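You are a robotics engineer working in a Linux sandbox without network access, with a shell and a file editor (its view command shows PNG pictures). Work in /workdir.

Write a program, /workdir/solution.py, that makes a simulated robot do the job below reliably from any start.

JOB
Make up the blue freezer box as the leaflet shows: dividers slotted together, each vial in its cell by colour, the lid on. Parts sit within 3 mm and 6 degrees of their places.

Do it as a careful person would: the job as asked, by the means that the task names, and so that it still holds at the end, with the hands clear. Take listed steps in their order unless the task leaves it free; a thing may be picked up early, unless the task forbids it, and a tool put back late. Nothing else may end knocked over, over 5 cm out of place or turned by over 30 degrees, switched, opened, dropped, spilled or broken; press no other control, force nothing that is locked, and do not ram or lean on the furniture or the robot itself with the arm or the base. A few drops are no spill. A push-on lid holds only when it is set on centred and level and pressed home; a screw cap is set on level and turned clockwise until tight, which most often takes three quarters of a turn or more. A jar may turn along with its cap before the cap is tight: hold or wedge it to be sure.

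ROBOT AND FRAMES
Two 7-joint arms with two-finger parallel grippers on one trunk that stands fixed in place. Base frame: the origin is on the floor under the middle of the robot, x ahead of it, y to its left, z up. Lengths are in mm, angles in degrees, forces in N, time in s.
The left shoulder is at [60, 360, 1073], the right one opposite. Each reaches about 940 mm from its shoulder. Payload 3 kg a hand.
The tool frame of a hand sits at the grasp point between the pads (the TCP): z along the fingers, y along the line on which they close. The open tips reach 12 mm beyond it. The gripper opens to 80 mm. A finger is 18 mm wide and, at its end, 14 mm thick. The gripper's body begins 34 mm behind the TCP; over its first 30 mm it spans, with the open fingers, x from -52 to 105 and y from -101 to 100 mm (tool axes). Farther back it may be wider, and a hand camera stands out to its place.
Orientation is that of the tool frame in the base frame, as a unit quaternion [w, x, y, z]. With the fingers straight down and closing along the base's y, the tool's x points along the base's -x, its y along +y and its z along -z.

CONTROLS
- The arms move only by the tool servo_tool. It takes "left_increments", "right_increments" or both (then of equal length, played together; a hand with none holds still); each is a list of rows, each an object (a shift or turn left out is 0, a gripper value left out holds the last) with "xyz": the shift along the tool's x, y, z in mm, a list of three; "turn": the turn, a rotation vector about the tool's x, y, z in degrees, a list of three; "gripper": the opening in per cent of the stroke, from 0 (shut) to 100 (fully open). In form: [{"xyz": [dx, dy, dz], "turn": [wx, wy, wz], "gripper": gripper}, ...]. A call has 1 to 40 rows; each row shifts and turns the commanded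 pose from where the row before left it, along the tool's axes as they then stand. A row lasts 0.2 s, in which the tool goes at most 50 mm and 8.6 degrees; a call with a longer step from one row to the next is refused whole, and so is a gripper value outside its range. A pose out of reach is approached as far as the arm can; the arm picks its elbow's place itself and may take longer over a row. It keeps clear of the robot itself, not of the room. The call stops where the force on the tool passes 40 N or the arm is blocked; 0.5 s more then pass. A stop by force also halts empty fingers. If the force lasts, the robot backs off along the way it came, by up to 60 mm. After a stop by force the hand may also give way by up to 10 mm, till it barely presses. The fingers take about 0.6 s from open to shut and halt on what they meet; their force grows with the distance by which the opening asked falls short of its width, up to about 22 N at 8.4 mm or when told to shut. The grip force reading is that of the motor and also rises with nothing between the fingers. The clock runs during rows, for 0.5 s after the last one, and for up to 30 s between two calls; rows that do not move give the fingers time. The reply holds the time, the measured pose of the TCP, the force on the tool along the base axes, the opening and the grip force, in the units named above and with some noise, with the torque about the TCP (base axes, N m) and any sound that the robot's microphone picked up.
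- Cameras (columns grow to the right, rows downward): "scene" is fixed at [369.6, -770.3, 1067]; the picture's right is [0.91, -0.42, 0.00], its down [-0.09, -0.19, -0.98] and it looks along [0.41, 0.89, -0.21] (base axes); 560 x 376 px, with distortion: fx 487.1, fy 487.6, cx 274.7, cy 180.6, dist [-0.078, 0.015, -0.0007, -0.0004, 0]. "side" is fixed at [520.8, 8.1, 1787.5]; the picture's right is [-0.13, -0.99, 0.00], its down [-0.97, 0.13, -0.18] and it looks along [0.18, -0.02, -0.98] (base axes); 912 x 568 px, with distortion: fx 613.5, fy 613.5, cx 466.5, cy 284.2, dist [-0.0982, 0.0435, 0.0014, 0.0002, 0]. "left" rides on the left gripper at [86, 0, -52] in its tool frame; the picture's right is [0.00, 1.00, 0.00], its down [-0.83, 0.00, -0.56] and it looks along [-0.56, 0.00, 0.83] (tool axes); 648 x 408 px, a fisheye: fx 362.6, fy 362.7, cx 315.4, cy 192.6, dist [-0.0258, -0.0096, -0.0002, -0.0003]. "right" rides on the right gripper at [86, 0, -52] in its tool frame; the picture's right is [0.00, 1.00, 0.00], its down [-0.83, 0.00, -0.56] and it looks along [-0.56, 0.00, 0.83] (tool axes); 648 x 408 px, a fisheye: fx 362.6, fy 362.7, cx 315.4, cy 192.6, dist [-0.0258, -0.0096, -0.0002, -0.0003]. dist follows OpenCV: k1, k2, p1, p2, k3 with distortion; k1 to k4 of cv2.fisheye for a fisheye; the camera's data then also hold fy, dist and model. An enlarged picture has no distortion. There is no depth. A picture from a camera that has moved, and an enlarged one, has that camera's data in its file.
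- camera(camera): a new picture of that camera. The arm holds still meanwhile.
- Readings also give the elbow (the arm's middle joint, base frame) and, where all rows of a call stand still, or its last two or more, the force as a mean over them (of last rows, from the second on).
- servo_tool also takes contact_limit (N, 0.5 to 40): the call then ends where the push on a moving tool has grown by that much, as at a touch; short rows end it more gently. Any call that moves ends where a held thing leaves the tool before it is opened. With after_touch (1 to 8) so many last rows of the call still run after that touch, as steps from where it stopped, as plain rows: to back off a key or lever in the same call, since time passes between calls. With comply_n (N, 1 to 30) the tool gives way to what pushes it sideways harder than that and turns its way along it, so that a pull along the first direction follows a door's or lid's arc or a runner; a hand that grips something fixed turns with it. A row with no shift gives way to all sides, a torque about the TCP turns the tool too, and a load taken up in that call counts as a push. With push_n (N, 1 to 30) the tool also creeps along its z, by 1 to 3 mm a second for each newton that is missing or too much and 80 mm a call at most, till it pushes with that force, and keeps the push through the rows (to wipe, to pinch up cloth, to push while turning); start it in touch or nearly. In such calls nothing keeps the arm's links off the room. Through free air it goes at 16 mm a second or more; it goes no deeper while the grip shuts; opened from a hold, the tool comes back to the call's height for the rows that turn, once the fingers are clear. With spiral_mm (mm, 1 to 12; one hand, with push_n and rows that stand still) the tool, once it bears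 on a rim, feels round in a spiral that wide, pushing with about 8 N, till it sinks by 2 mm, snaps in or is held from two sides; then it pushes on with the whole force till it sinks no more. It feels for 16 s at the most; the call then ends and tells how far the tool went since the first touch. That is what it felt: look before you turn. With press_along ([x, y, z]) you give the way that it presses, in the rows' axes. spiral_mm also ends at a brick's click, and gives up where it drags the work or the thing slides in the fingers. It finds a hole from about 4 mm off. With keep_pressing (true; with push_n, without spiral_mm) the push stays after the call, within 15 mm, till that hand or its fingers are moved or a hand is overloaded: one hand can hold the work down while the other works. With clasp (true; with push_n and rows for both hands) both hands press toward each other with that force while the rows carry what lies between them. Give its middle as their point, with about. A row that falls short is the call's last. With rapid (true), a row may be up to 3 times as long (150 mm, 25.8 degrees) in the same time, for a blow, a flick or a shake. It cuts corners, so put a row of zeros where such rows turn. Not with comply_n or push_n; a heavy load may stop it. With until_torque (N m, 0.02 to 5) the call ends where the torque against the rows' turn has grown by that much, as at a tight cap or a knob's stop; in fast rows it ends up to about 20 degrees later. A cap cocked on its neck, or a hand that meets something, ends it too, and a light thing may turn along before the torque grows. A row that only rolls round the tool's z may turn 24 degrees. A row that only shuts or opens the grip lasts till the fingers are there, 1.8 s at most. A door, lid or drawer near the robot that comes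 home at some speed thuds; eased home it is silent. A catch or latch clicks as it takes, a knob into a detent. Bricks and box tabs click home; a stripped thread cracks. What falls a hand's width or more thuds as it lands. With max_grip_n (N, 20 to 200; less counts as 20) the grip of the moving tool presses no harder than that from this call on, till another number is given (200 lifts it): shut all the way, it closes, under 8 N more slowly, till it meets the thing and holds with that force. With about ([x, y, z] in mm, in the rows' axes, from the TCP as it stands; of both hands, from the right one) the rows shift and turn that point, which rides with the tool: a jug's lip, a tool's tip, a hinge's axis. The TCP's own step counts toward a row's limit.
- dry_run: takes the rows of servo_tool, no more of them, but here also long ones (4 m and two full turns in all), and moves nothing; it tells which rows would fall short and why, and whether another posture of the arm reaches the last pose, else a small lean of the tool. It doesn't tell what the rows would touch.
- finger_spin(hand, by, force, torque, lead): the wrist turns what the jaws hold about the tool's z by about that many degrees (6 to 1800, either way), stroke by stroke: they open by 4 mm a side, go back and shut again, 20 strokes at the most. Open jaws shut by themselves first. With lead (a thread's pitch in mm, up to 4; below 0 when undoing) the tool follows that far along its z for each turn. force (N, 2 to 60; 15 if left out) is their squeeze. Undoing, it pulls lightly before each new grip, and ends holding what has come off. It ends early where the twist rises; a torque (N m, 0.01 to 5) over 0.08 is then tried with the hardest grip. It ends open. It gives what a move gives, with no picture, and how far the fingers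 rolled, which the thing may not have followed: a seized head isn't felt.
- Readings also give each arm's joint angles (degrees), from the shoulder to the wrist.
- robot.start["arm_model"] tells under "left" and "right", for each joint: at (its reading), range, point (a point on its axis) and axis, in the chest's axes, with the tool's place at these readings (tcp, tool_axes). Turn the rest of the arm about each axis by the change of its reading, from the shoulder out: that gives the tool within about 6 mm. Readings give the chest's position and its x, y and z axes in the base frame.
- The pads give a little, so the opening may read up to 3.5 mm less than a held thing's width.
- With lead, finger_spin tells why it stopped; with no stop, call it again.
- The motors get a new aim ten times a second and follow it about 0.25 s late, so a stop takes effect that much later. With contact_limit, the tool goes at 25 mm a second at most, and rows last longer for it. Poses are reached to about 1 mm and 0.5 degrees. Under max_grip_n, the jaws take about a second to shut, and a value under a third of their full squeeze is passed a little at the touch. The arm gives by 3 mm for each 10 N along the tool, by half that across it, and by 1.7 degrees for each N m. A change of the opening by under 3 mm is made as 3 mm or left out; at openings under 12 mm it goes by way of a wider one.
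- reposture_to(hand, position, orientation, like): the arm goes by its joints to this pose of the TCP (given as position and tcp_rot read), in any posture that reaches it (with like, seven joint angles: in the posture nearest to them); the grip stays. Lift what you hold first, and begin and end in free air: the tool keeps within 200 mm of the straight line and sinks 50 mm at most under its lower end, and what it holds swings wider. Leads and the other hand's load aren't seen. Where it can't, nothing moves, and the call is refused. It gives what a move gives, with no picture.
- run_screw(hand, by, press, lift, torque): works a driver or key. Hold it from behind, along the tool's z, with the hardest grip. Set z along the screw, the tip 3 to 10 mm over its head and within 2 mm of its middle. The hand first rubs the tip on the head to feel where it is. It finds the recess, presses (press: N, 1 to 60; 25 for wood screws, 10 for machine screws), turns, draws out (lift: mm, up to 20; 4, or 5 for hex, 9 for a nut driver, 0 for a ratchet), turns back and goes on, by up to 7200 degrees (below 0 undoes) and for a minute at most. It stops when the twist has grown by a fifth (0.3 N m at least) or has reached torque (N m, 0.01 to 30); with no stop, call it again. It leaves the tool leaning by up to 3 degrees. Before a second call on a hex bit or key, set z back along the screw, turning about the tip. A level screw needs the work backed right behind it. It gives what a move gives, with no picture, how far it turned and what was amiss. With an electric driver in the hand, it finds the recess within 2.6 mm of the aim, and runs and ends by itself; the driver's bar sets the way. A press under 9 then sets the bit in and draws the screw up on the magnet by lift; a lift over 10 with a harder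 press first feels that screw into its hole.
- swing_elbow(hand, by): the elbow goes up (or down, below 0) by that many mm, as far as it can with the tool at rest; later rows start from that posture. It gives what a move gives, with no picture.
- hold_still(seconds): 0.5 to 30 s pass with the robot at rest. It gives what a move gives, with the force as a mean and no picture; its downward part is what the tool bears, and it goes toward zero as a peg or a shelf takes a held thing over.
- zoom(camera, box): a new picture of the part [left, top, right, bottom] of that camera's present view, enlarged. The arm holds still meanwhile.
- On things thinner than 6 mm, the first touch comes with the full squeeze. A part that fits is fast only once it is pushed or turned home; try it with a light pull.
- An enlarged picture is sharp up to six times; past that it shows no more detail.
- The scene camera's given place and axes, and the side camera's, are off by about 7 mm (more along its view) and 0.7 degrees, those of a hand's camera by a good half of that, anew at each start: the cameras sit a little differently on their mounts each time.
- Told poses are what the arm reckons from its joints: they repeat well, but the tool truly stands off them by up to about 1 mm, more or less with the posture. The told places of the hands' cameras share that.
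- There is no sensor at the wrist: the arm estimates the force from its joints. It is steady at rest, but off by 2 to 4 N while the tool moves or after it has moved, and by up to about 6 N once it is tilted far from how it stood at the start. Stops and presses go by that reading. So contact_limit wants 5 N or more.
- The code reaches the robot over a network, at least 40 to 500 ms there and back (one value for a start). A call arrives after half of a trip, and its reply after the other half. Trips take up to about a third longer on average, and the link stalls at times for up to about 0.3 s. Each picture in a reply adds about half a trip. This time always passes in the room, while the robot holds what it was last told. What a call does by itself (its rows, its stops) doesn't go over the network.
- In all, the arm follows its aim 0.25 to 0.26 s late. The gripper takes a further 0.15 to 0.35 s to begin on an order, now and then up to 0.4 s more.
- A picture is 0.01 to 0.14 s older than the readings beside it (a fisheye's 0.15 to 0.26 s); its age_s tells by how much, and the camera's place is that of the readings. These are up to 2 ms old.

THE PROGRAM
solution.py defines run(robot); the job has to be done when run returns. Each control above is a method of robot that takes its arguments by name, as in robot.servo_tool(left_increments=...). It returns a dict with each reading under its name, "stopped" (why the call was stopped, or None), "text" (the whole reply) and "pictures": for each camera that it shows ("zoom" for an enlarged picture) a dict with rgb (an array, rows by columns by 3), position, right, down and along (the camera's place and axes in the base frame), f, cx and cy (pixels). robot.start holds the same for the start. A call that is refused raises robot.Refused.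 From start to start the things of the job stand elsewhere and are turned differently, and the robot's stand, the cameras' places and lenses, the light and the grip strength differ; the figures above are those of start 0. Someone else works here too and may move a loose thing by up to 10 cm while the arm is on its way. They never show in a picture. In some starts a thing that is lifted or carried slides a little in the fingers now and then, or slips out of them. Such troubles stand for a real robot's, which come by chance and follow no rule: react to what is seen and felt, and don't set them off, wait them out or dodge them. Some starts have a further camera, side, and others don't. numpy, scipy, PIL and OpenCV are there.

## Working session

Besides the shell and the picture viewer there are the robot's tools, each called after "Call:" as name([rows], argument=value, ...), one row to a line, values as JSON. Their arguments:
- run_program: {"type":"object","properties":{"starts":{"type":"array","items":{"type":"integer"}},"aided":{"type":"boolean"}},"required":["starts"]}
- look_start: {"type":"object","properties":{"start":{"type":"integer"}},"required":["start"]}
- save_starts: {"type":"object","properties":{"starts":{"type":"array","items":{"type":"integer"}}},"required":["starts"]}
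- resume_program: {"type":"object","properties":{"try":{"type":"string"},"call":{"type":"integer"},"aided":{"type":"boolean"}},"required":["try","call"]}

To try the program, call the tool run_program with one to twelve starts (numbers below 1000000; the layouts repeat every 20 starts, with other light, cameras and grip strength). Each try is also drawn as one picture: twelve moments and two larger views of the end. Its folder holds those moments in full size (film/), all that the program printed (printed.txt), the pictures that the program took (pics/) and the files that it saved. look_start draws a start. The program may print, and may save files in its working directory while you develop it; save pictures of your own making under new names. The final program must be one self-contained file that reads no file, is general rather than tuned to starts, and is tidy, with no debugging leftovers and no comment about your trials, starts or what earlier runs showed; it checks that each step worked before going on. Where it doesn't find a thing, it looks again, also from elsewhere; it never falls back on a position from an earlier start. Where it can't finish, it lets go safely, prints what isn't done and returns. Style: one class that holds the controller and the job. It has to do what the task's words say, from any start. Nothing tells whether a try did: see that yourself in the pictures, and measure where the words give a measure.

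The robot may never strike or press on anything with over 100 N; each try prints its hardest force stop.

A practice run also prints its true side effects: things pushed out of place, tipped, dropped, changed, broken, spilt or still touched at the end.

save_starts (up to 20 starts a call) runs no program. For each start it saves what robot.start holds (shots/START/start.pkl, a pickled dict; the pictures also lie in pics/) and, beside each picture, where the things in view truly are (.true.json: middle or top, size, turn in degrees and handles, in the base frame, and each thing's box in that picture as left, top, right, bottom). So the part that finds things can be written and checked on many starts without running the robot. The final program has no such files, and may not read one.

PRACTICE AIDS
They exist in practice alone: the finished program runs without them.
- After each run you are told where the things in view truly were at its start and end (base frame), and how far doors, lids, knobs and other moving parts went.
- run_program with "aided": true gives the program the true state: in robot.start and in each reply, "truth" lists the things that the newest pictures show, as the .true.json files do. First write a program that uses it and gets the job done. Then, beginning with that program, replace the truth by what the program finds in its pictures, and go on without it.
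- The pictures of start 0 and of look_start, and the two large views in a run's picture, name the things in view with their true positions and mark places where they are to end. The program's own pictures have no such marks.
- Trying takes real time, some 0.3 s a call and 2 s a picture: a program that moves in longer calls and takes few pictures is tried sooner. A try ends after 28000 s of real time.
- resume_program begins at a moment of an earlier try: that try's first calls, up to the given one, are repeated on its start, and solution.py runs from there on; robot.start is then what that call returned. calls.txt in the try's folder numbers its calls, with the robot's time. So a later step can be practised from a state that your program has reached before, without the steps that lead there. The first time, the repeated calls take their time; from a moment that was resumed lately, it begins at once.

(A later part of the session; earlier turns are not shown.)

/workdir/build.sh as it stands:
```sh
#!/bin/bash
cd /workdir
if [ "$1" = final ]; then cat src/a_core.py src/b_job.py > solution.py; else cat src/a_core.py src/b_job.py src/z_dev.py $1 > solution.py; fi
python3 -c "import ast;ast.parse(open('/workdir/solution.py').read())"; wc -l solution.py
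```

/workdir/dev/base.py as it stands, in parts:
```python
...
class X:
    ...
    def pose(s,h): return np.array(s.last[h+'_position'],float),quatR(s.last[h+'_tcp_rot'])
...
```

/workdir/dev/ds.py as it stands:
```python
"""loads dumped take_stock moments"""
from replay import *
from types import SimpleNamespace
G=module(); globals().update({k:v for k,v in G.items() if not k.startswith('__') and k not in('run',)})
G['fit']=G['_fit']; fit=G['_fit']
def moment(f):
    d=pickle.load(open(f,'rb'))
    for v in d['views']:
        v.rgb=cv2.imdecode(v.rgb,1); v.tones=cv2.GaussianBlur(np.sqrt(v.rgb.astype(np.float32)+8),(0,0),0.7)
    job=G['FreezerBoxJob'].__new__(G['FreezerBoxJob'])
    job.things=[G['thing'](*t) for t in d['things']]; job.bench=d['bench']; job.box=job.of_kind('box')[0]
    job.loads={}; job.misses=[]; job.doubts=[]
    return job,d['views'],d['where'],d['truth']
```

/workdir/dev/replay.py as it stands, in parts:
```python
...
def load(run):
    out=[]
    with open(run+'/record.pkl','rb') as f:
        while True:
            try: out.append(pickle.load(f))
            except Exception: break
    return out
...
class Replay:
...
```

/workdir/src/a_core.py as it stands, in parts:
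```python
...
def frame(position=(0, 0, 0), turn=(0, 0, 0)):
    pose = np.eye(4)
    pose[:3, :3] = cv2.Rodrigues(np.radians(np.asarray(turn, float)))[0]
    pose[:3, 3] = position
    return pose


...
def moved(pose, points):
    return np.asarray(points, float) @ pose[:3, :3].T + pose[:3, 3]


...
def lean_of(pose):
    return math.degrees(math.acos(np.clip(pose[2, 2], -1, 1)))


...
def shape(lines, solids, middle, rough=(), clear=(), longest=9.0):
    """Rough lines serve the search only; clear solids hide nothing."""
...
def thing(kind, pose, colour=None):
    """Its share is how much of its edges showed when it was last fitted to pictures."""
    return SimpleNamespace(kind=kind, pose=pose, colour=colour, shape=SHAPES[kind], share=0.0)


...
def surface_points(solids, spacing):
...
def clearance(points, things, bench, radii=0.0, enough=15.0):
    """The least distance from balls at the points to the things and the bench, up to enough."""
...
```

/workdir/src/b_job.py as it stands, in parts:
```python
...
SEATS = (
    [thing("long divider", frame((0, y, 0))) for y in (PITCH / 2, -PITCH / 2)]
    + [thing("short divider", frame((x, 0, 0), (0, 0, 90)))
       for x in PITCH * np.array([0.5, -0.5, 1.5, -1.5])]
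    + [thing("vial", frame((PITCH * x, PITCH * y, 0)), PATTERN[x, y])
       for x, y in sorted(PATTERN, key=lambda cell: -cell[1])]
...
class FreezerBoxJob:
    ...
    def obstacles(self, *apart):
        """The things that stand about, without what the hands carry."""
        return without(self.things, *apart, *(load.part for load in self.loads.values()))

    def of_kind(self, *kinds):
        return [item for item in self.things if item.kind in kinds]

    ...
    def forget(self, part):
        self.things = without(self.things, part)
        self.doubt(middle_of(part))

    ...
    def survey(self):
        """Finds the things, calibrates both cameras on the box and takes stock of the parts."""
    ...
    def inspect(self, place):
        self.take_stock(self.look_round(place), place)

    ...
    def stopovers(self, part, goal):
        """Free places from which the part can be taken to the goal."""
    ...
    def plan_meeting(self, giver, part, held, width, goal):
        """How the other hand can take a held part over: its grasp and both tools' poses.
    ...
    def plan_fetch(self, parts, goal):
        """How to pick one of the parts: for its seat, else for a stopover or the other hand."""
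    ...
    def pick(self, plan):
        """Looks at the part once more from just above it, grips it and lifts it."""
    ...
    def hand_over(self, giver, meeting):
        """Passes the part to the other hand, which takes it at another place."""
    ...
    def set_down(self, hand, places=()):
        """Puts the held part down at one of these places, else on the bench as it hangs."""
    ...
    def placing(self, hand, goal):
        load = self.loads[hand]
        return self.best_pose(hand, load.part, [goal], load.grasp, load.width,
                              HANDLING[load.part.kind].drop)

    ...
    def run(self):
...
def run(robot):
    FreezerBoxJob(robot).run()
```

Call:
run_program(starts=[380,381,382,383,384,386,389,390,392,394,395,398], aided=true)

```text
start 380: the program ran to its end; ended at 113 s after 73 calls; force stops 0; side effects: none; picture: runs/036_start380/film.png
truly, at the start (base frame, mm): long divider middle [762.0, 241.0, 770.0], turned -94.0 degrees; long divider middle [800.0, 238.0, 770.0], turned -94.0 degrees; short divider middle [683.0, 291.0, 770.0], turned -94.0 degrees; short divider middle [678.0, 201.0, 770.0], turned -94.0 degrees; short divider middle [723.0, 289.0, 770.0], turned -94.0 degrees; short divider middle [717.0, 199.0, 770.0], turned -94.0 degrees; red vial middle [687.0, -164.0, 781.0], turned -88.0 degrees; yellow vial middle [689.0, -204.0, 781.0], turned -88.0 degrees; purple vial middle [690.0, -244.0, 781.0], turned -88.0 degrees; green vial middle [648.0, -262.0, 771.0], turned 117.0 degrees; purple vial middle [726.0, -182.0, 781.0], turned -88.0 degrees; red vial middle [727.0, -222.0, 781.0], turned -88.0 degrees; yellow vial middle [729.0, -262.0, 781.0], turned -88.0 degrees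; box lid middle [807.0, -220.0, 783.0], turned -88.0 degrees; divider board middle [730.0, 243.0, 751.0], turned -94.0 degrees; freezer box middle [768.0, 0.0, 775.0], turned -90.0 degrees
truly, at the end (base frame, mm): long divider middle [762.0, 241.0, 770.0], turned -94.0 degrees; long divider middle [800.0, 238.0, 770.0], turned -94.0 degrees; short divider middle [683.0, 291.0, 770.0], turned -94.0 degrees; short divider middle [678.0, 201.0, 770.0], turned -94.0 degrees; short divider middle [723.0, 289.0, 770.0], turned -94.0 degrees; short divider middle [717.0, 199.0, 770.0], turned -94.0 degrees; red vial middle [687.0, -164.0, 781.0], turned -88.0 degrees; yellow vial middle [689.0, -204.0, 781.0], turned -88.0 degrees; purple vial middle [690.0, -244.0, 781.0], turned -88.0 degrees; green vial middle [648.0, -262.0, 771.0], turned 117.0 degrees; purple vial middle [726.0, -182.0, 781.0], turned -88.0 degrees; red vial middle [727.0, -222.0, 781.0], turned -88.0 degrees; yellow vial middle [729.0, -262.0, 781.0], turned -88.0 degrees; box lid middle [807.0, -220.0, 783.0], turned -88.0 degrees; vial board middle [755.0, -221.0, 755.0], turned -88.0 degrees; freezer box middle [768.0, 0.0, 775.0], turned -90.0 degrees
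Traceback (most recent call last):
UnboundLocalError: cannot access local variable 'spot' where it is not associated with a value
real 191 cpu 25 sim 112.7

start 381: the program ran to its end; ended at 145 s after 83 calls; force stops 0; side effects: cb lid is still touched; picture: runs/036_start381/film.png
truly, at the start (base frame, mm): long divider middle [616.0, 288.0, 770.0], turned -85.0 degrees; long divider middle [654.0, 291.0, 770.0], turned -85.0 degrees; short divider middle [530.0, 325.0, 770.0], turned -85.0 degrees; short divider middle [538.0, 236.0, 770.0], turned -85.0 degrees; short divider middle [570.0, 329.0, 770.0], turned -85.0 degrees; short divider middle [578.0, 239.0, 770.0], turned -85.0 degrees; red vial middle [546.0, -88.0, 781.0], turned -95.0 degrees; yellow vial middle [543.0, -128.0, 781.0], turned -95.0 degrees; purple vial middle [539.0, -167.0, 781.0], turned -95.0 degrees; green vial middle [535.0, -207.0, 781.0], turned -95.0 degrees; purple vial middle [582.0, -111.0, 781.0], turned -95.0 degrees; red vial middle [579.0, -151.0, 781.0], turned -95.0 degrees; yellow vial middle [494.0, -188.0, 771.0], turned 150.0 degrees; box lid middle [658.0, -158.0, 783.0], turned -95.0 degrees; divider board middle [584.0, 285.0, 751.0], turned -85.0 degrees; vial board middle [607.0, -154.0, 755.0], turned -95.0 degrees
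truly, at the end (base frame, mm): long divider middle [616.0, 288.0, 770.0], turned -85.0 degrees; long divider middle [654.0, 291.0, 770.0], turned -85.0 degrees; short divider middle [530.0, 325.0, 770.0], turned -85.0 degrees; short divider middle [538.0, 236.0, 770.0], turned -85.0 degrees; short divider middle [570.0, 329.0, 770.0], turned -85.0 degrees; short divider middle [578.0, 239.0, 770.0], turned -85.0 degrees; red vial middle [546.0, -88.0, 781.0], turned -95.0 degrees; yellow vial middle [543.0, -128.0, 781.0], turned -95.0 degrees; purple vial middle [539.0, -167.0, 781.0], turned -95.0 degrees; green vial middle [535.0, -207.0, 781.0], turned -95.0 degrees; purple vial middle [582.0, -111.0, 781.0], turned -95.0 degrees; red vial middle [579.0, -151.0, 781.0], turned -95.0 degrees; yellow vial middle [494.0, -188.0, 771.0], turned 150.0 degrees; box lid middle [659.0, -159.0, 887.0], turned -95.0 degrees; vial board middle [607.0, -154.0, 755.0], turned -95.0 degrees; freezer box middle [618.0, 50.0, 775.0], turned -90.0 degrees
TUMBLE roll 150.0 False [ 521. -397.  822.]
Traceback (most recent call last):
RuntimeError: the right hand has no free way
real 231 cpu 32 sim 144.6

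start 382: the program ran to its end; ended at 167 s after 84 calls; force stops 0; side effects: none; picture: runs/036_start382/film.png
truly, at the start (base frame, mm): long divider middle [701.0, 332.0, 770.0], turned -66.0 degrees; long divider middle [736.0, 348.0, 770.0], turned -66.0 degrees; short divider middle [608.0, 340.0, 770.0], turned -66.0 degrees; short divider middle [644.0, 258.0, 770.0], turned -66.0 degrees; short divider middle [645.0, 356.0, 770.0], turned -66.0 degrees; short divider middle [681.0, 274.0, 770.0], turned -66.0 degrees; red vial middle [632.0, -70.0, 781.0], turned -90.0 degrees; yellow vial middle [632.0, -110.0, 781.0], turned -90.0 degrees; purple vial middle [632.0, -150.0, 781.0], turned -90.0 degrees; green vial middle [597.0, -259.0, 748.0], turned -3.0 degrees; purple vial middle [670.0, -90.0, 781.0], turned -90.0 degrees; red vial middle [670.0, -130.0, 781.0], turned -90.0 degrees; yellow vial middle [670.0, -170.0, 781.0], turned -90.0 degrees; box lid middle [763.0, -147.0, 783.0], turned -21.0 degrees; vial board middle [698.0, -130.0, 755.0], turned -90.0 degrees; divider board middle [672.0, 319.0, 751.0], turned -66.0 degrees
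truly, at the end (base frame, mm): long divider middle [701.0, 332.0, 770.0], turned -66.0 degrees; long divider middle [736.0, 348.0, 770.0], turned -66.0 degrees; short divider middle [608.0, 340.0, 770.0], turned -66.0 degrees; short divider middle [644.0, 258.0, 770.0], turned -66.0 degrees; short divider middle [645.0, 356.0, 770.0], turned -66.0 degrees; short divider middle [681.0, 274.0, 770.0], turned -66.0 degrees; red vial middle [632.0, -70.0, 781.0], turned -90.0 degrees; yellow vial middle [632.0, -110.0, 781.0], turned -90.0 degrees; purple vial middle [632.0, -150.0, 781.0], turned -90.0 degrees; green vial middle [597.0, -259.0, 748.0], turned -3.0 degrees; purple vial middle [670.0, -90.0, 781.0], turned -90.0 degrees; red vial middle [670.0, -130.0, 781.0], turned -90.0 degrees; yellow vial middle [670.0, -170.0, 781.0], turned -90.0 degrees; box lid middle [767.0, -134.0, 783.0], turned -26.0 degrees; vial board middle [698.0, -130.0, 755.0], turned -90.0 degrees; freezer box middle [718.0, 100.0, 775.0], turned -90.0 degrees
TUMBLE roll 140.0 True [ 599. -367.  836.]
Traceback (most recent call last):
RuntimeError: the lid slipped from the fingers
real 247 cpu 33 sim 167.0

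start 383: the program ran to its end; ended at 134 s after 73 calls; force stops 0; side effects: none; picture: runs/036_start383/film.png
truly, at the start (base frame, mm): long divider middle [815.0, 204.0, 770.0], turned -74.0 degrees; long divider middle [852.0, 214.0, 770.0], turned -74.0 degrees; short divider middle [724.0, 224.0, 770.0], turned -74.0 degrees; short divider middle [748.0, 138.0, 770.0], turned -74.0 degrees; short divider middle [762.0, 235.0, 770.0], turned -74.0 degrees; short divider middle [787.0, 149.0, 770.0], turned -74.0 degrees; red vial middle [732.0, -220.0, 781.0], turned -90.0 degrees; yellow vial middle [732.0, -260.0, 781.0], turned -90.0 degrees; purple vial middle [732.0, -300.0, 781.0], turned -90.0 degrees; green vial middle [689.0, -350.0, 771.0], turned 121.0 degrees; purple vial middle [730.0, -180.0, 771.0], turned -129.0 degrees; red vial middle [770.0, -280.0, 781.0], turned -90.0 degrees; yellow vial middle [752.0, -374.0, 771.0], turned 96.0 degrees; box lid middle [850.0, -280.0, 783.0], turned -90.0 degrees; divider board middle [784.0, 195.0, 751.0], turned -74.0 degrees; freezer box middle [818.0, -50.0, 775.0], turned -90.0 degrees
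truly, at the end (base frame, mm): long divider middle [815.0, 204.0, 770.0], turned -74.0 degrees; long divider middle [852.0, 214.0, 770.0], turned -74.0 degrees; short divider middle [724.0, 224.0, 770.0], turned -74.0 degrees; short divider middle [748.0, 138.0, 770.0], turned -74.0 degrees; short divider middle [762.0, 235.0, 770.0], turned -74.0 degrees; short divider middle [787.0, 149.0, 770.0], turned -74.0 degrees; red vial middle [732.0, -220.0, 781.0], turned -90.0 degrees; yellow vial middle [732.0, -260.0, 781.0], turned -90.0 degrees; purple vial middle [732.0, -300.0, 781.0], turned -90.0 degrees; green vial middle [689.0, -350.0, 771.0], turned 121.0 degrees; purple vial middle [730.0, -180.0, 771.0], turned -129.0 degrees; red vial middle [770.0, -280.0, 781.0], turned -90.0 degrees; yellow vial middle [752.0, -374.0, 771.0], turned 96.0 degrees; box lid middle [850.0, -280.0, 783.0], turned -90.0 degrees; vial board middle [798.0, -280.0, 755.0], turned -90.0 degrees; freezer box middle [818.0, -50.0, 775.0], turned -90.0 degrees
Traceback (most recent call last):
UnboundLocalError: cannot access local variable 'spot' where it is not associated with a value
real 219 cpu 27 sim 133.4

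start 384: the program ran to its end; ended at 126 s after 73 calls; force stops 0; side effects: none; picture: runs/036_start384/film.png
truly, at the start (base frame, mm): long divider middle [681.0, 352.0, 770.0], turned -76.0 degrees; long divider middle [717.0, 361.0, 770.0], turned -76.0 degrees; short divider middle [590.0, 376.0, 770.0], turned -76.0 degrees; short divider middle [612.0, 289.0, 770.0], turned -76.0 degrees; short divider middle [629.0, 386.0, 770.0], turned -76.0 degrees; short divider middle [651.0, 298.0, 770.0], turned -76.0 degrees; red vial middle [607.0, -28.0, 771.0], turned 126.0 degrees; yellow vial middle [582.0, -110.0, 781.0], turned -90.0 degrees; purple vial middle [582.0, -150.0, 781.0], turned -90.0 degrees; green vial middle [517.0, -186.0, 748.0], turned 89.0 degrees; purple vial middle [620.0, -90.0, 781.0], turned -90.0 degrees; red vial middle [620.0, -130.0, 781.0], turned -90.0 degrees; yellow vial middle [620.0, -170.0, 781.0], turned -90.0 degrees; box lid middle [685.0, -114.0, 783.0], turned -90.0 degrees; vial board middle [648.0, -130.0, 755.0], turned -90.0 degrees; divider board middle [650.0, 344.0, 751.0], turned -76.0 degrees
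truly, at the end (base frame, mm): long divider middle [681.0, 352.0, 770.0], turned -76.0 degrees; long divider middle [717.0, 361.0, 770.0], turned -76.0 degrees; short divider middle [590.0, 376.0, 770.0], turned -76.0 degrees; short divider middle [612.0, 289.0, 770.0], turned -76.0 degrees; short divider middle [629.0, 386.0, 770.0], turned -76.0 degrees; short divider middle [651.0, 298.0, 770.0], turned -76.0 degrees; red vial middle [607.0, -28.0, 771.0], turned 126.0 degrees; yellow vial middle [582.0, -110.0, 781.0], turned -90.0 degrees; purple vial middle [582.0, -150.0, 781.0], turned -90.0 degrees; green vial middle [517.0, -186.0, 748.0], turned 89.0 degrees; purple vial middle [620.0, -90.0, 781.0], turned -90.0 degrees; red vial middle [620.0, -130.0, 781.0], turned -90.0 degrees; yellow vial middle [620.0, -170.0, 781.0], turned -90.0 degrees; box lid middle [685.0, -114.0, 783.0], turned -90.0 degrees; freezer box middle [668.0, 100.0, 775.0], turned -90.0 degrees; vial board middle [648.0, -130.0, 755.0], turned -90.0 degrees
Traceback (most recent call last):
UnboundLocalError: cannot access local variable 'spot' where it is not associated with a value
real 215 cpu 26 sim 125.5

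start 386: the program ran to its end; ended at 113 s after 73 calls; force stops 0; side effects: none; picture: runs/036_start386/film.png
truly, at the start (base frame, mm): long divider middle [661.0, 241.0, 770.0], turned -82.0 degrees; long divider middle [699.0, 246.0, 770.0], turned -82.0 degrees; short divider middle [573.0, 274.0, 770.0], turned -82.0 degrees; short divider middle [586.0, 185.0, 770.0], turned -82.0 degrees; short divider middle [613.0, 279.0, 770.0], turned -82.0 degrees; short divider middle [626.0, 190.0, 770.0], turned -82.0 degrees; red vial middle [643.0, -119.0, 753.0], turned 31.0 degrees; yellow vial middle [598.0, -208.0, 781.0], turned -93.0 degrees; purple vial middle [596.0, -248.0, 781.0], turned -93.0 degrees; green vial middle [594.0, -288.0, 781.0], turned -93.0 degrees; purple vial middle [637.0, -190.0, 781.0], turned -93.0 degrees; red vial middle [635.0, -230.0, 781.0], turned -93.0 degrees; yellow vial middle [524.0, -251.0, 748.0], turned 90.0 degrees; box lid middle [715.0, -234.0, 783.0], turned -93.0 degrees; vial board middle [663.0, -232.0, 755.0], turned -93.0 degrees; divider board middle [629.0, 236.0, 751.0], turned -82.0 degrees
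truly, at the end (base frame, mm): long divider middle [661.0, 241.0, 770.0], turned -82.0 degrees; long divider middle [699.0, 246.0, 770.0], turned -82.0 degrees; short divider middle [573.0, 274.0, 770.0], turned -82.0 degrees; short divider middle [586.0, 185.0, 770.0], turned -82.0 degrees; short divider middle [613.0, 279.0, 770.0], turned -82.0 degrees; short divider middle [626.0, 190.0, 770.0], turned -82.0 degrees; red vial middle [643.0, -119.0, 753.0], turned 31.0 degrees; yellow vial middle [598.0, -208.0, 781.0], turned -93.0 degrees; purple vial middle [596.0, -248.0, 781.0], turned -93.0 degrees; green vial middle [594.0, -288.0, 781.0], turned -93.0 degrees; purple vial middle [637.0, -190.0, 781.0], turned -93.0 degrees; red vial middle [635.0, -230.0, 781.0], turned -93.0 degrees; yellow vial middle [524.0, -251.0, 748.0], turned 90.0 degrees; box lid middle [715.0, -234.0, 783.0], turned -93.0 degrees; divider board middle [629.0, 236.0, 751.0], turned -82.0 degrees; freezer box middle [668.0, 0.0, 775.0], turned -90.0 degrees
Traceback (most recent call last):
UnboundLocalError: cannot access local variable 'spot' where it is not associated with a value
real 195 cpu 25 sim 112.7

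start 389: the program ran to its end; ended at 127 s after 72 calls; force stops 0; side effects: none; picture: runs/036_start389/film.png
truly, at the start (base frame, mm): long divider middle [721.0, 188.0, 770.0], turned -77.0 degrees; long divider middle [758.0, 196.0, 770.0], turned -77.0 degrees; short divider middle [631.0, 212.0, 770.0], turned -77.0 degrees; short divider middle [652.0, 125.0, 770.0], turned -77.0 degrees; short divider middle [670.0, 222.0, 770.0], turned -77.0 degrees; short divider middle [691.0, 134.0, 770.0], turned -77.0 degrees; red vial middle [632.0, -220.0, 781.0], turned -90.0 degrees; yellow vial middle [632.0, -260.0, 781.0], turned -90.0 degrees; purple vial middle [632.0, -300.0, 781.0], turned -90.0 degrees; green vial middle [567.0, -323.0, 748.0], turned -14.0 degrees; purple vial middle [630.0, -184.0, 771.0], turned -137.0 degrees; red vial middle [670.0, -280.0, 781.0], turned -90.0 degrees; yellow vial middle [670.0, -320.0, 781.0], turned -90.0 degrees; box lid middle [750.0, -255.0, 783.0], turned -76.0 degrees; divider board middle [690.0, 180.0, 751.0], turned -77.0 degrees; vial board middle [698.0, -280.0, 755.0], turned -90.0 degrees
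truly, at the end (base frame, mm): long divider middle [721.0, 188.0, 770.0], turned -77.0 degrees; long divider middle [758.0, 196.0, 770.0], turned -77.0 degrees; short divider middle [631.0, 212.0, 770.0], turned -77.0 degrees; short divider middle [652.0, 125.0, 770.0], turned -77.0 degrees; short divider middle [670.0, 222.0, 770.0], turned -77.0 degrees; short divider middle [691.0, 134.0, 770.0], turned -77.0 degrees; red vial middle [632.0, -220.0, 781.0], turned -90.0 degrees; yellow vial middle [632.0, -260.0, 781.0], turned -90.0 degrees; purple vial middle [632.0, -300.0, 781.0], turned -90.0 degrees; green vial middle [567.0, -323.0, 748.0], turned -14.0 degrees; purple vial middle [630.0, -184.0, 771.0], turned -137.0 degrees; red vial middle [670.0, -280.0, 781.0], turned -90.0 degrees; yellow vial middle [670.0, -320.0, 781.0], turned -90.0 degrees; box lid middle [750.0, -255.0, 783.0], turned -76.0 degrees; vial board middle [698.0, -280.0, 755.0], turned -90.0 degrees; divider board middle [690.0, 180.0, 751.0], turned -77.0 degrees
Traceback (most recent call last):
UnboundLocalError: cannot access local variable 'spot' where it is not associated with a value
real 223 cpu 33 sim 126.8

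start 390: the program ran to its end; ended at 324 s after 179 calls; force stops 0; side effects: none; picture: runs/036_start390/film.png
truly, at the start (base frame, mm): long divider middle [824.0, 404.0, 770.0], turned -84.0 degrees; long divider middle [861.0, 407.0, 770.0], turned -84.0 degrees; short divider middle [738.0, 441.0, 770.0], turned -84.0 degrees; short divider middle [746.0, 351.0, 770.0], turned -84.0 degrees; short divider middle [777.0, 444.0, 770.0], turned -84.0 degrees; short divider middle [786.0, 355.0, 770.0], turned -84.0 degrees; red vial middle [739.0, -6.0, 781.0], turned -79.0 degrees; yellow vial middle [747.0, -46.0, 781.0], turned -79.0 degrees; purple vial middle [755.0, -85.0, 781.0], turned -79.0 degrees; green vial middle [763.0, -124.0, 781.0], turned -79.0 degrees; purple vial middle [780.0, -19.0, 781.0], turned -79.0 degrees; red vial middle [788.0, -58.0, 781.0], turned -79.0 degrees; yellow vial middle [794.0, -152.0, 771.0], turned 170.0 degrees; box lid middle [867.0, -42.0, 783.0], turned -79.0 degrees; vial board middle [816.0, -53.0, 755.0], turned -79.0 degrees; freezer box middle [818.0, 150.0, 775.0], turned -90.0 degrees
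truly, at the end (base frame, mm): long divider middle [824.0, 404.0, 770.0], turned -84.0 degrees; long divider middle [861.0, 407.0, 770.0], turned -84.0 degrees; short divider middle [738.0, 441.0, 770.0], turned -84.0 degrees; short divider middle [746.0, 351.0, 770.0], turned -84.0 degrees; short divider middle [777.0, 444.0, 770.0], turned -84.0 degrees; short divider middle [786.0, 355.0, 770.0], turned -84.0 degrees; red vial middle [739.0, -6.0, 781.0], turned -79.0 degrees; yellow vial middle [747.0, -46.0, 781.0], turned -79.0 degrees; purple vial middle [755.0, -85.0, 781.0], turned -79.0 degrees; green vial middle [763.0, -124.0, 781.0], turned -79.0 degrees; purple vial middle [780.0, -19.0, 781.0], turned -79.0 degrees; red vial middle [788.0, -58.0, 781.0], turned -79.0 degrees; yellow vial middle [794.0, -152.0, 771.0], turned 170.0 degrees; box lid middle [819.0, 151.0, 811.0], turned -90.0 degrees
TUMBLE roll 95.0 True [ 735. -271.  835.]
Trying again: the lid is not where it was.
The freezer box is made up.
real 465 cpu 54 sim 323.7

start 392: the program ran to its end; ended at 145 s after 73 calls; force stops 0; side effects: none; picture: runs/036_start392/film.png
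truly, at the start (base frame, mm): long divider middle [780.0, 385.0, 770.0], turned -90.0 degrees; long divider middle [818.0, 385.0, 770.0], turned -90.0 degrees; short divider middle [698.0, 430.0, 770.0], turned -90.0 degrees; short divider middle [698.0, 340.0, 770.0], turned -90.0 degrees; short divider middle [738.0, 430.0, 770.0], turned -90.0 degrees; short divider middle [738.0, 340.0, 770.0], turned -90.0 degrees; red vial middle [682.0, -20.0, 781.0], turned -90.0 degrees; yellow vial middle [682.0, -60.0, 781.0], turned -90.0 degrees; purple vial middle [682.0, -100.0, 781.0], turned -90.0 degrees; green vial middle [682.0, -140.0, 781.0], turned -90.0 degrees; purple vial middle [744.0, 23.0, 771.0], turned -131.0 degrees; red vial middle [720.0, -80.0, 781.0], turned -90.0 degrees; yellow vial middle [720.0, -120.0, 781.0], turned -90.0 degrees; box lid middle [800.0, -80.0, 783.0], turned -90.0 degrees; divider board middle [748.0, 385.0, 751.0], turned -90.0 degrees; freezer box middle [768.0, 150.0, 775.0], turned -90.0 degrees
truly, at the end (base frame, mm): long divider middle [780.0, 385.0, 770.0], turned -90.0 degrees; long divider middle [818.0, 385.0, 770.0], turned -90.0 degrees; short divider middle [698.0, 430.0, 770.0], turned -90.0 degrees; short divider middle [698.0, 340.0, 770.0], turned -90.0 degrees; short divider middle [738.0, 430.0, 770.0], turned -90.0 degrees; short divider middle [738.0, 340.0, 770.0], turned -90.0 degrees; red vial middle [682.0, -20.0, 781.0], turned -90.0 degrees; yellow vial middle [682.0, -60.0, 781.0], turned -90.0 degrees; purple vial middle [682.0, -100.0, 781.0], turned -90.0 degrees; green vial middle [682.0, -140.0, 781.0], turned -90.0 degrees; purple vial middle [744.0, 23.0, 771.0], turned -131.0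 degrees; red vial middle [720.0, -80.0, 781.0], turned -90.0 degrees; yellow vial middle [720.0, -120.0, 781.0], turned -90.0 degrees; box lid middle [800.0, -80.0, 783.0], turned -90.0 degrees; freezer box middle [768.0, 150.0, 775.0], turned -90.0 degrees; vial board middle [748.0, -80.0, 755.0], turned -90.0 degrees
Traceback (most recent call last):
UnboundLocalError: cannot access local variable 'spot' where it is not associated with a value
real 239 cpu 30 sim 144.2

start 394: the program ran to its end; ended at 109 s after 73 calls; force stops 0; side effects: none; picture: runs/036_start394/film.png
truly, at the start (base frame, mm): long divider middle [701.0, 236.0, 770.0], turned -80.0 degrees; long divider middle [739.0, 242.0, 770.0], turned -80.0 degrees; short divider middle [613.0, 265.0, 770.0], turned -80.0 degrees; short divider middle [629.0, 177.0, 770.0], turned -80.0 degrees; short divider middle [652.0, 272.0, 770.0], turned -80.0 degrees; short divider middle [668.0, 184.0, 770.0], turned -80.0 degrees; red vial middle [649.0, -128.0, 771.0], turned -141.0 degrees; yellow vial middle [630.0, -208.0, 781.0], turned -92.0 degrees; purple vial middle [629.0, -248.0, 781.0], turned -92.0 degrees; green vial middle [653.0, -345.0, 748.0], turned 174.0 degrees; purple vial middle [669.0, -189.0, 781.0], turned -92.0 degrees; red vial middle [667.0, -229.0, 781.0], turned -92.0 degrees; yellow vial middle [600.0, -305.0, 781.0], turned -45.0 degrees; box lid middle [750.0, -219.0, 783.0], turned 75.0 degrees; divider board middle [670.0, 230.0, 751.0], turned -80.0 degrees; freezer box middle [718.0, 0.0, 775.0], turned -90.0 degrees
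truly, at the end (base frame, mm): long divider middle [701.0, 236.0, 770.0], turned -80.0 degrees; long divider middle [739.0, 242.0, 770.0], turned -80.0 degrees; short divider middle [613.0, 265.0, 770.0], turned -80.0 degrees; short divider middle [629.0, 177.0, 770.0], turned -80.0 degrees; short divider middle [652.0, 272.0, 770.0], turned -80.0 degrees; short divider middle [668.0, 184.0, 770.0], turned -80.0 degrees; red vial middle [649.0, -128.0, 771.0], turned -141.0 degrees; yellow vial middle [630.0, -208.0, 781.0], turned -92.0 degrees; purple vial middle [629.0, -248.0, 781.0], turned -92.0 degrees; green vial middle [653.0, -345.0, 748.0], turned 174.0 degrees; purple vial middle [669.0, -189.0, 781.0], turned -92.0 degrees; red vial middle [667.0, -229.0, 781.0], turned -92.0 degrees; yellow vial middle [600.0, -305.0, 781.0], turned -45.0 degrees; box lid middle [750.0, -219.0, 783.0], turned 75.0 degrees; vial board middle [695.0, -230.0, 755.0], turned -92.0 degrees; divider board middle [670.0, 230.0, 751.0], turned -80.0 degrees
TUMBLE roll 140.0 False [ 657. -460.  809.]
Traceback (most recent call last):
AttributeError: 'NoneType' object has no attribute 'hand'
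real 176 cpu 29 sim 108.9

start 395: the program ran to its end; ended at 115 s after 73 calls; force stops 0; side effects: none; picture: runs/036_start395/film.png
truly, at the start (base frame, mm): long divider middle [680.0, 285.0, 770.0], turned -90.0 degrees; long divider middle [718.0, 285.0, 770.0], turned -90.0 degrees; short divider middle [598.0, 330.0, 770.0], turned -90.0 degrees; short divider middle [598.0, 240.0, 770.0], turned -90.0 degrees; short divider middle [638.0, 330.0, 770.0], turned -90.0 degrees; short divider middle [638.0, 240.0, 770.0], turned -90.0 degrees; red vial middle [582.0, -120.0, 781.0], turned -90.0 degrees; yellow vial middle [582.0, -160.0, 781.0], turned -90.0 degrees; purple vial middle [582.0, -200.0, 781.0], turned -90.0 degrees; green vial middle [582.0, -240.0, 781.0], turned -90.0 degrees; purple vial middle [622.0, -85.0, 771.0], turned -76.0 degrees; red vial middle [620.0, -180.0, 781.0], turned -90.0 degrees; yellow vial middle [535.0, -217.0, 771.0], turned -76.0 degrees; box lid middle [700.0, -180.0, 783.0], turned -90.0 degrees; vial board middle [648.0, -180.0, 755.0], turned -90.0 degrees; freezer box middle [668.0, 50.0, 775.0], turned -90.0 degrees
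truly, at the end (base frame, mm): long divider middle [680.0, 285.0, 770.0], turned -90.0 degrees; long divider middle [718.0, 285.0, 770.0], turned -90.0 degrees; short divider middle [598.0, 330.0, 770.0], turned -90.0 degrees; short divider middle [598.0, 240.0, 770.0], turned -90.0 degrees; short divider middle [638.0, 330.0, 770.0], turned -90.0 degrees; short divider middle [638.0, 240.0, 770.0], turned -90.0 degrees; red vial middle [582.0, -120.0, 781.0], turned -90.0 degrees; yellow vial middle [582.0, -160.0, 781.0], turned -90.0 degrees; purple vial middle [582.0, -200.0, 781.0], turned -90.0 degrees; green vial middle [582.0, -240.0, 781.0], turned -90.0 degrees; purple vial middle [622.0, -85.0, 771.0], turned -76.0 degrees; red vial middle [620.0, -180.0, 781.0], turned -90.0 degrees; yellow vial middle [535.0, -217.0, 771.0], turned -76.0 degrees; box lid middle [700.0, -180.0, 783.0], turned -90.0 degrees; freezer box middle [668.0, 50.0, 775.0], turned -90.0 degrees; vial board middle [648.0, -180.0, 755.0], turned -90.0 degrees
Traceback (most recent call last):
UnboundLocalError: cannot access local variable 'spot' where it is not associated with a value
real 196 cpu 25 sim 114.4

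start 398: the program ran to its end; ended at 127 s after 73 calls; force stops 0; side effects: none; picture: runs/036_start398/film.png
truly, at the start (base frame, mm): long divider middle [832.0, 296.0, 770.0], turned -62.0 degrees; long divider middle [865.0, 313.0, 770.0], turned -62.0 degrees; short divider middle [738.0, 297.0, 770.0], turned -62.0 degrees; short divider middle [780.0, 218.0, 770.0], turned -62.0 degrees; short divider middle [774.0, 316.0, 770.0], turned -62.0 degrees; short divider middle [816.0, 236.0, 770.0], turned -62.0 degrees; red vial middle [732.0, -120.0, 781.0], turned -90.0 degrees; yellow vial middle [732.0, -160.0, 781.0], turned -90.0 degrees; purple vial middle [732.0, -200.0, 781.0], turned -90.0 degrees; green vial middle [688.0, -222.0, 771.0], turned 8.0 degrees; purple vial middle [770.0, -140.0, 781.0], turned -90.0 degrees; red vial middle [770.0, -180.0, 781.0], turned -90.0 degrees; yellow vial middle [770.0, -220.0, 781.0], turned -90.0 degrees; box lid middle [861.0, -162.0, 783.0], turned -81.0 degrees; vial board middle [798.0, -180.0, 755.0], turned -90.0 degrees; divider board middle [803.0, 281.0, 751.0], turned -62.0 degrees
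truly, at the end (base frame, mm): long divider middle [832.0, 296.0, 770.0], turned -62.0 degrees; long divider middle [865.0, 313.0, 770.0], turned -62.0 degrees; short divider middle [738.0, 297.0, 770.0], turned -62.0 degrees; short divider middle [780.0, 218.0, 770.0], turned -62.0 degrees; short divider middle [774.0, 316.0, 770.0], turned -62.0 degrees; short divider middle [816.0, 236.0, 770.0], turned -62.0 degrees; red vial middle [732.0, -120.0, 781.0], turned -90.0 degrees; yellow vial middle [732.0, -160.0, 781.0], turned -90.0 degrees; purple vial middle [732.0, -200.0, 781.0], turned -90.0 degrees; green vial middle [688.0, -222.0, 771.0], turned 8.0 degrees; purple vial middle [770.0, -140.0, 781.0], turned -90.0 degrees; red vial middle [770.0, -180.0, 781.0], turned -90.0 degrees; yellow vial middle [770.0, -220.0, 781.0], turned -90.0 degrees; box lid middle [861.0, -162.0, 783.0], turned -81.0 degrees; freezer box middle [818.0, 50.0, 775.0], turned -90.0 degrees; vial board middle [798.0, -180.0, 755.0], turned -90.0 degrees
TUMBLE roll 140.0 False [ 725. -399.  808.]
Traceback (most recent call last):
AttributeError: 'NoneType' object has no attribute 'hand'
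real 207 cpu 30 sim 126.6
```

```bash
cd /workdir; tail -12 runs/036_start382/log.txt | cut -c1-170 | head -8; grep -n "TUMBLE" -A200 runs/036_start390/log.txt | grep "fit \(pick\|find_t\|fit_lid\|measure\)\|Trying\|UNKN" | awk '!/find_tumbled/ || /q=0.[5-9]/' | cut -c1-150 | head -24
cat > dev/tumble.py <<'E'


def _tumble_plan(job, rng):
    lid, = job.of_kind("lid")
    roll = float(rng.choice([180, 180, 180, 90]))
    for _ in range(3000):
        spot = job.box.pose[:3, 3] + (rng.uniform(-150, 40), rng.uniform(-420, 120), 0)
        spot[2] = job.bench + (66 if roll == 180 else 39)
        goal = frame(spot, (0, 0, rng.uniform(-180, 180))) @ frame(turn=(roll, 0, 0))
        points = moved(goal, surface_points(lid.shape.solids, 10))
        if points[:, 0].min() > job.box.pose[0, 3] - 200 and clearance(points, job.obstacles(lid), -np.inf) > 12:
            plan = job.plan_fetch([lid], goal)
            if plan:
                return lid, goal, plan


def _main(job):
    seed = int(job.robot.start["pictures"]["scene"]["rgb"].sum()) % 100000
    del SEATS[:-1]
    job.survey()
    lid, goal, plan = _tumble_plan(job, np.random.default_rng(seed))
    print("TUMBLE", round(lean_of(goal)), goal[:3, 3].round())
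    for _ in range(8):
        try:
            if job.doubts:
                job.inspect(job.doubts.pop())
            elif not job.loads:
                job.pick(job.plan_fetch(job.of_kind("lid"), goal))
            else:
                (hand, load), = job.loads.items()
                if job.placing(hand, goal):
                    job.set_down(hand, [goal])
                    break
                meeting = job.plan_meeting(hand, load.part, load.grasp, load.width, goal)
                job.hand_over(hand, meeting) if meeting else job.set_down(hand, job.stopovers(load.part, goal))
        except RuntimeError as trouble:
            print("SETUP", trouble)
    for lid in job.of_kind("lid"):
        job.forget(lid)
    print("GO")
    job.survey = lambda: None
    job.run()
E
cat > dev/t74.py <<'E'
from ds import *
import time
exec(open('tumble.py').read(),G); del G['SEATS'][:-1]
for s in sys.argv[1:]:
    d=f'/workdir/runs/036_start{s}'; e=pickle.load(open(d+'/end.pkl','rb'))
    job=G['FreezerBoxJob'](Replay(d)); job.things=[thing(*t) for t in e['things']]; job.bench=e['bench']; job.box=job.of_kind('box')[0]
    t0=time.time(); r=G['_tumble_plan'](job,np.random.default_rng(int(s)))
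    print(s,r and (round(lean_of(r[1])),r[1][:3,3].round(),r[2].hand,r[2].direct),round(time.time()-t0),flush=True)
E
cd dev; (timeout 250 python3 t74.py 380 384 386 & timeout 250 python3 t74.py 383 392 395; wait)
```

```text
                                               ~~~~~~~~~~^^^^^^^^^^^^^^^^^^
  File "solution.py", line 1044, in servo
    return self.follow(hand, [self.aims[hand] @ share_of(way, (row + 1) / count)
           ~~~~~~~~~~~^^^^^^^^^^^^^^^^^^^^^^^^^^^^^^^^^^^^^^^^^^^^^^^^^^^^^^^^^^
                              for row in range(count)], **limits)
                              ^^^^^^^^^^^^^^^^^^^^^^^^^^^^^^^^^^^
  File "solution.py", line 1033, in follow
    stopped = self.command("servo_tool", **{f"{hand}_increments": rows}, **limits)
118-   [78] fit pick blue lid n=1 q=0.54 at [865.2  -42.91 748.66] yaw 100.0 lean 0.2 d [-0.92  2.36  0.1 ] [ 0.29  0.   -0.69]
145-   [101] fit find_tumbled_lid blue lid n=4 q=0.56 at [ 743.87 -249.62  778.54] yaw -9.4 lean 89.7 d [ 3.95 -8.76 -3.63] [-0.24  1.37 -1.27]
150-   [101] fit find_tumbled_lid blue lid n=4 q=0.56 at [ 743.88 -249.62  778.51] yaw -9.4 lean 89.7 d [ 0.81 -3.66 -5.86] [-0.21  1.35 -3.87]
155-   [101] fit find_tumbled_lid blue lid n=4 q=0.56 at [ 743.87 -249.62  778.52] yaw -9.4 lean 89.7 d [-1.11 -7.8  -3.58] [-0.32  1.34  4.98]
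160-   [101] fit find_tumbled_lid blue lid n=4 q=0.56 at [ 743.9  -249.63  778.49] yaw -9.4 lean 89.8 d [-1.13  1.75 -7.88] [-0.24  0.16 -6.24]
165-   [101] fit find_tumbled_lid blue lid n=4 q=0.56 at [ 743.86 -249.63  778.49] yaw -9.4 lean 89.7 d [ 5.2  -0.87 -7.76] [-1.05  8.87 10.55]
170-   [101] fit find_tumbled_lid blue lid n=4 q=0.56 at [ 743.91 -249.62  778.5 ] yaw -9.4 lean 89.8 d [-5.9  -1.98 -5.76] [-0.12  2.54 -4.96]
175-   [106] fit pick blue lid n=1 q=0.40 at [ 743.75 -249.38  779.62] yaw 170.3 lean 90.6 d [ 0.47 -0.21 -0.22] [-0.87  0.3   0.28]
195-   [128] fit pick blue lid n=1 q=0.27 at [700.96 103.08 739.93] yaw -89.9 lean 0.2 d [-0.14 -3.35 -0.18] [0.05 0.2  0.15]
196-Trying again: the lid is not where it was.
216-   [143] fit fit_lid blue lid n=4 q=0.63 at [696.25 194.91 739.6 ] yaw 89.4 lean 0.6 d [-0.46  0.43  0.3 ] [ 0.57 -0.18  0.68]
222-   [150] fit pick blue lid n=1 q=0.63 at [697.37 193.83 739.83] yaw -90.6 lean 0.2 d [0.8  0.72 0.25] [ 0.4  -0.26  0.03]
233-   [160] fit measure_load blue lid n=2 q=0.49 at [816.89 150.65 846.07] yaw -90.3 lean 0.5 d [ 0.41 -1.01  1.18] [-0.37 -0.24 -0.54]
238-   [164] fit measure_load blue lid n=2 q=0.55 at [817.07 152.54 801.17] yaw -89.1 lean 0.7 d [-0.35 -1.05 -0.09] [-0.08  0.92  0.82]
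383 (180, array([668., -36., 807.]), 'right', False) 30
392 (90, array([ 711., -219.,  780.]), 'right', False) 1
395 (180, array([547.,   9., 807.]), 'right', False) 5
380 (180, array([640.,  31., 808.]), 'right', False) 181
384 (180, array([ 536., -316.,  807.]), 'right', False) 5
386 (180, array([542.,  42., 807.]), 'right', False) 20
```

```bash
cd /workdir; ./build.sh dev/tumble.py; grep -n "TUMBLE" -A14 runs/036_start382/log.txt | cut -c1-170 | grep -v "File\|\^\|~"
```

```text
2200 solution.py
136:TUMBLE roll 140.0 True [ 599. -367.  836.]
137-   [74] t=146.5 servo right [579.3, -67.5, 979.1] w 54.0 F [0.9, -0.5, 0.7]  
138-   [75] t=152.0 repos right [763.5, -147.6, 931.6] w 54.0 F [-0.9, -0.4, -1.7]  
139-   [76] t=153.7 servo right [763.8, -148.2, 862.3] w 54.0 F [1.1, -0.7, 0.2]  
140-   [78] fit pick blue lid n=1 q=0.75 at [ 762.93 -148.59  751.32] yaw -20.7 lean 0.1 d [-0.49 -1.14  0.35] [-0.1  -0.82  0.5 ]
141-   [79] t=156.9 servo right [762.7, -148.7, 836.8] w 54.0 F [-0.6, -1.8, 1.1]  
142-   [80] t=159.4 servo right [763.0, -148.5, 816.9] w 54.0 F [-1.0, -0.3, -1.7] {'contact_limit': 10} 
143-   [81] t=161.9 servo right [762.9, -148.6, 816.9] w 43.6 F [-0.6, -0.4, -1.6]  
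144-   [82] t=163.9 servo right [763.6, -149.0, 846.0] w 43.6 F [0.1, -0.8, -1.7]  
145-   [83] t=165.5 servo right [763.3, -149.2, 909.8] w 0.0 F [-0.1, -0.5, -2.5]  stopped in row 4 (right hand): the held thing left the tool; the commanded pose is now 
146-Traceback (most recent call last):
148-    _main(job)
```

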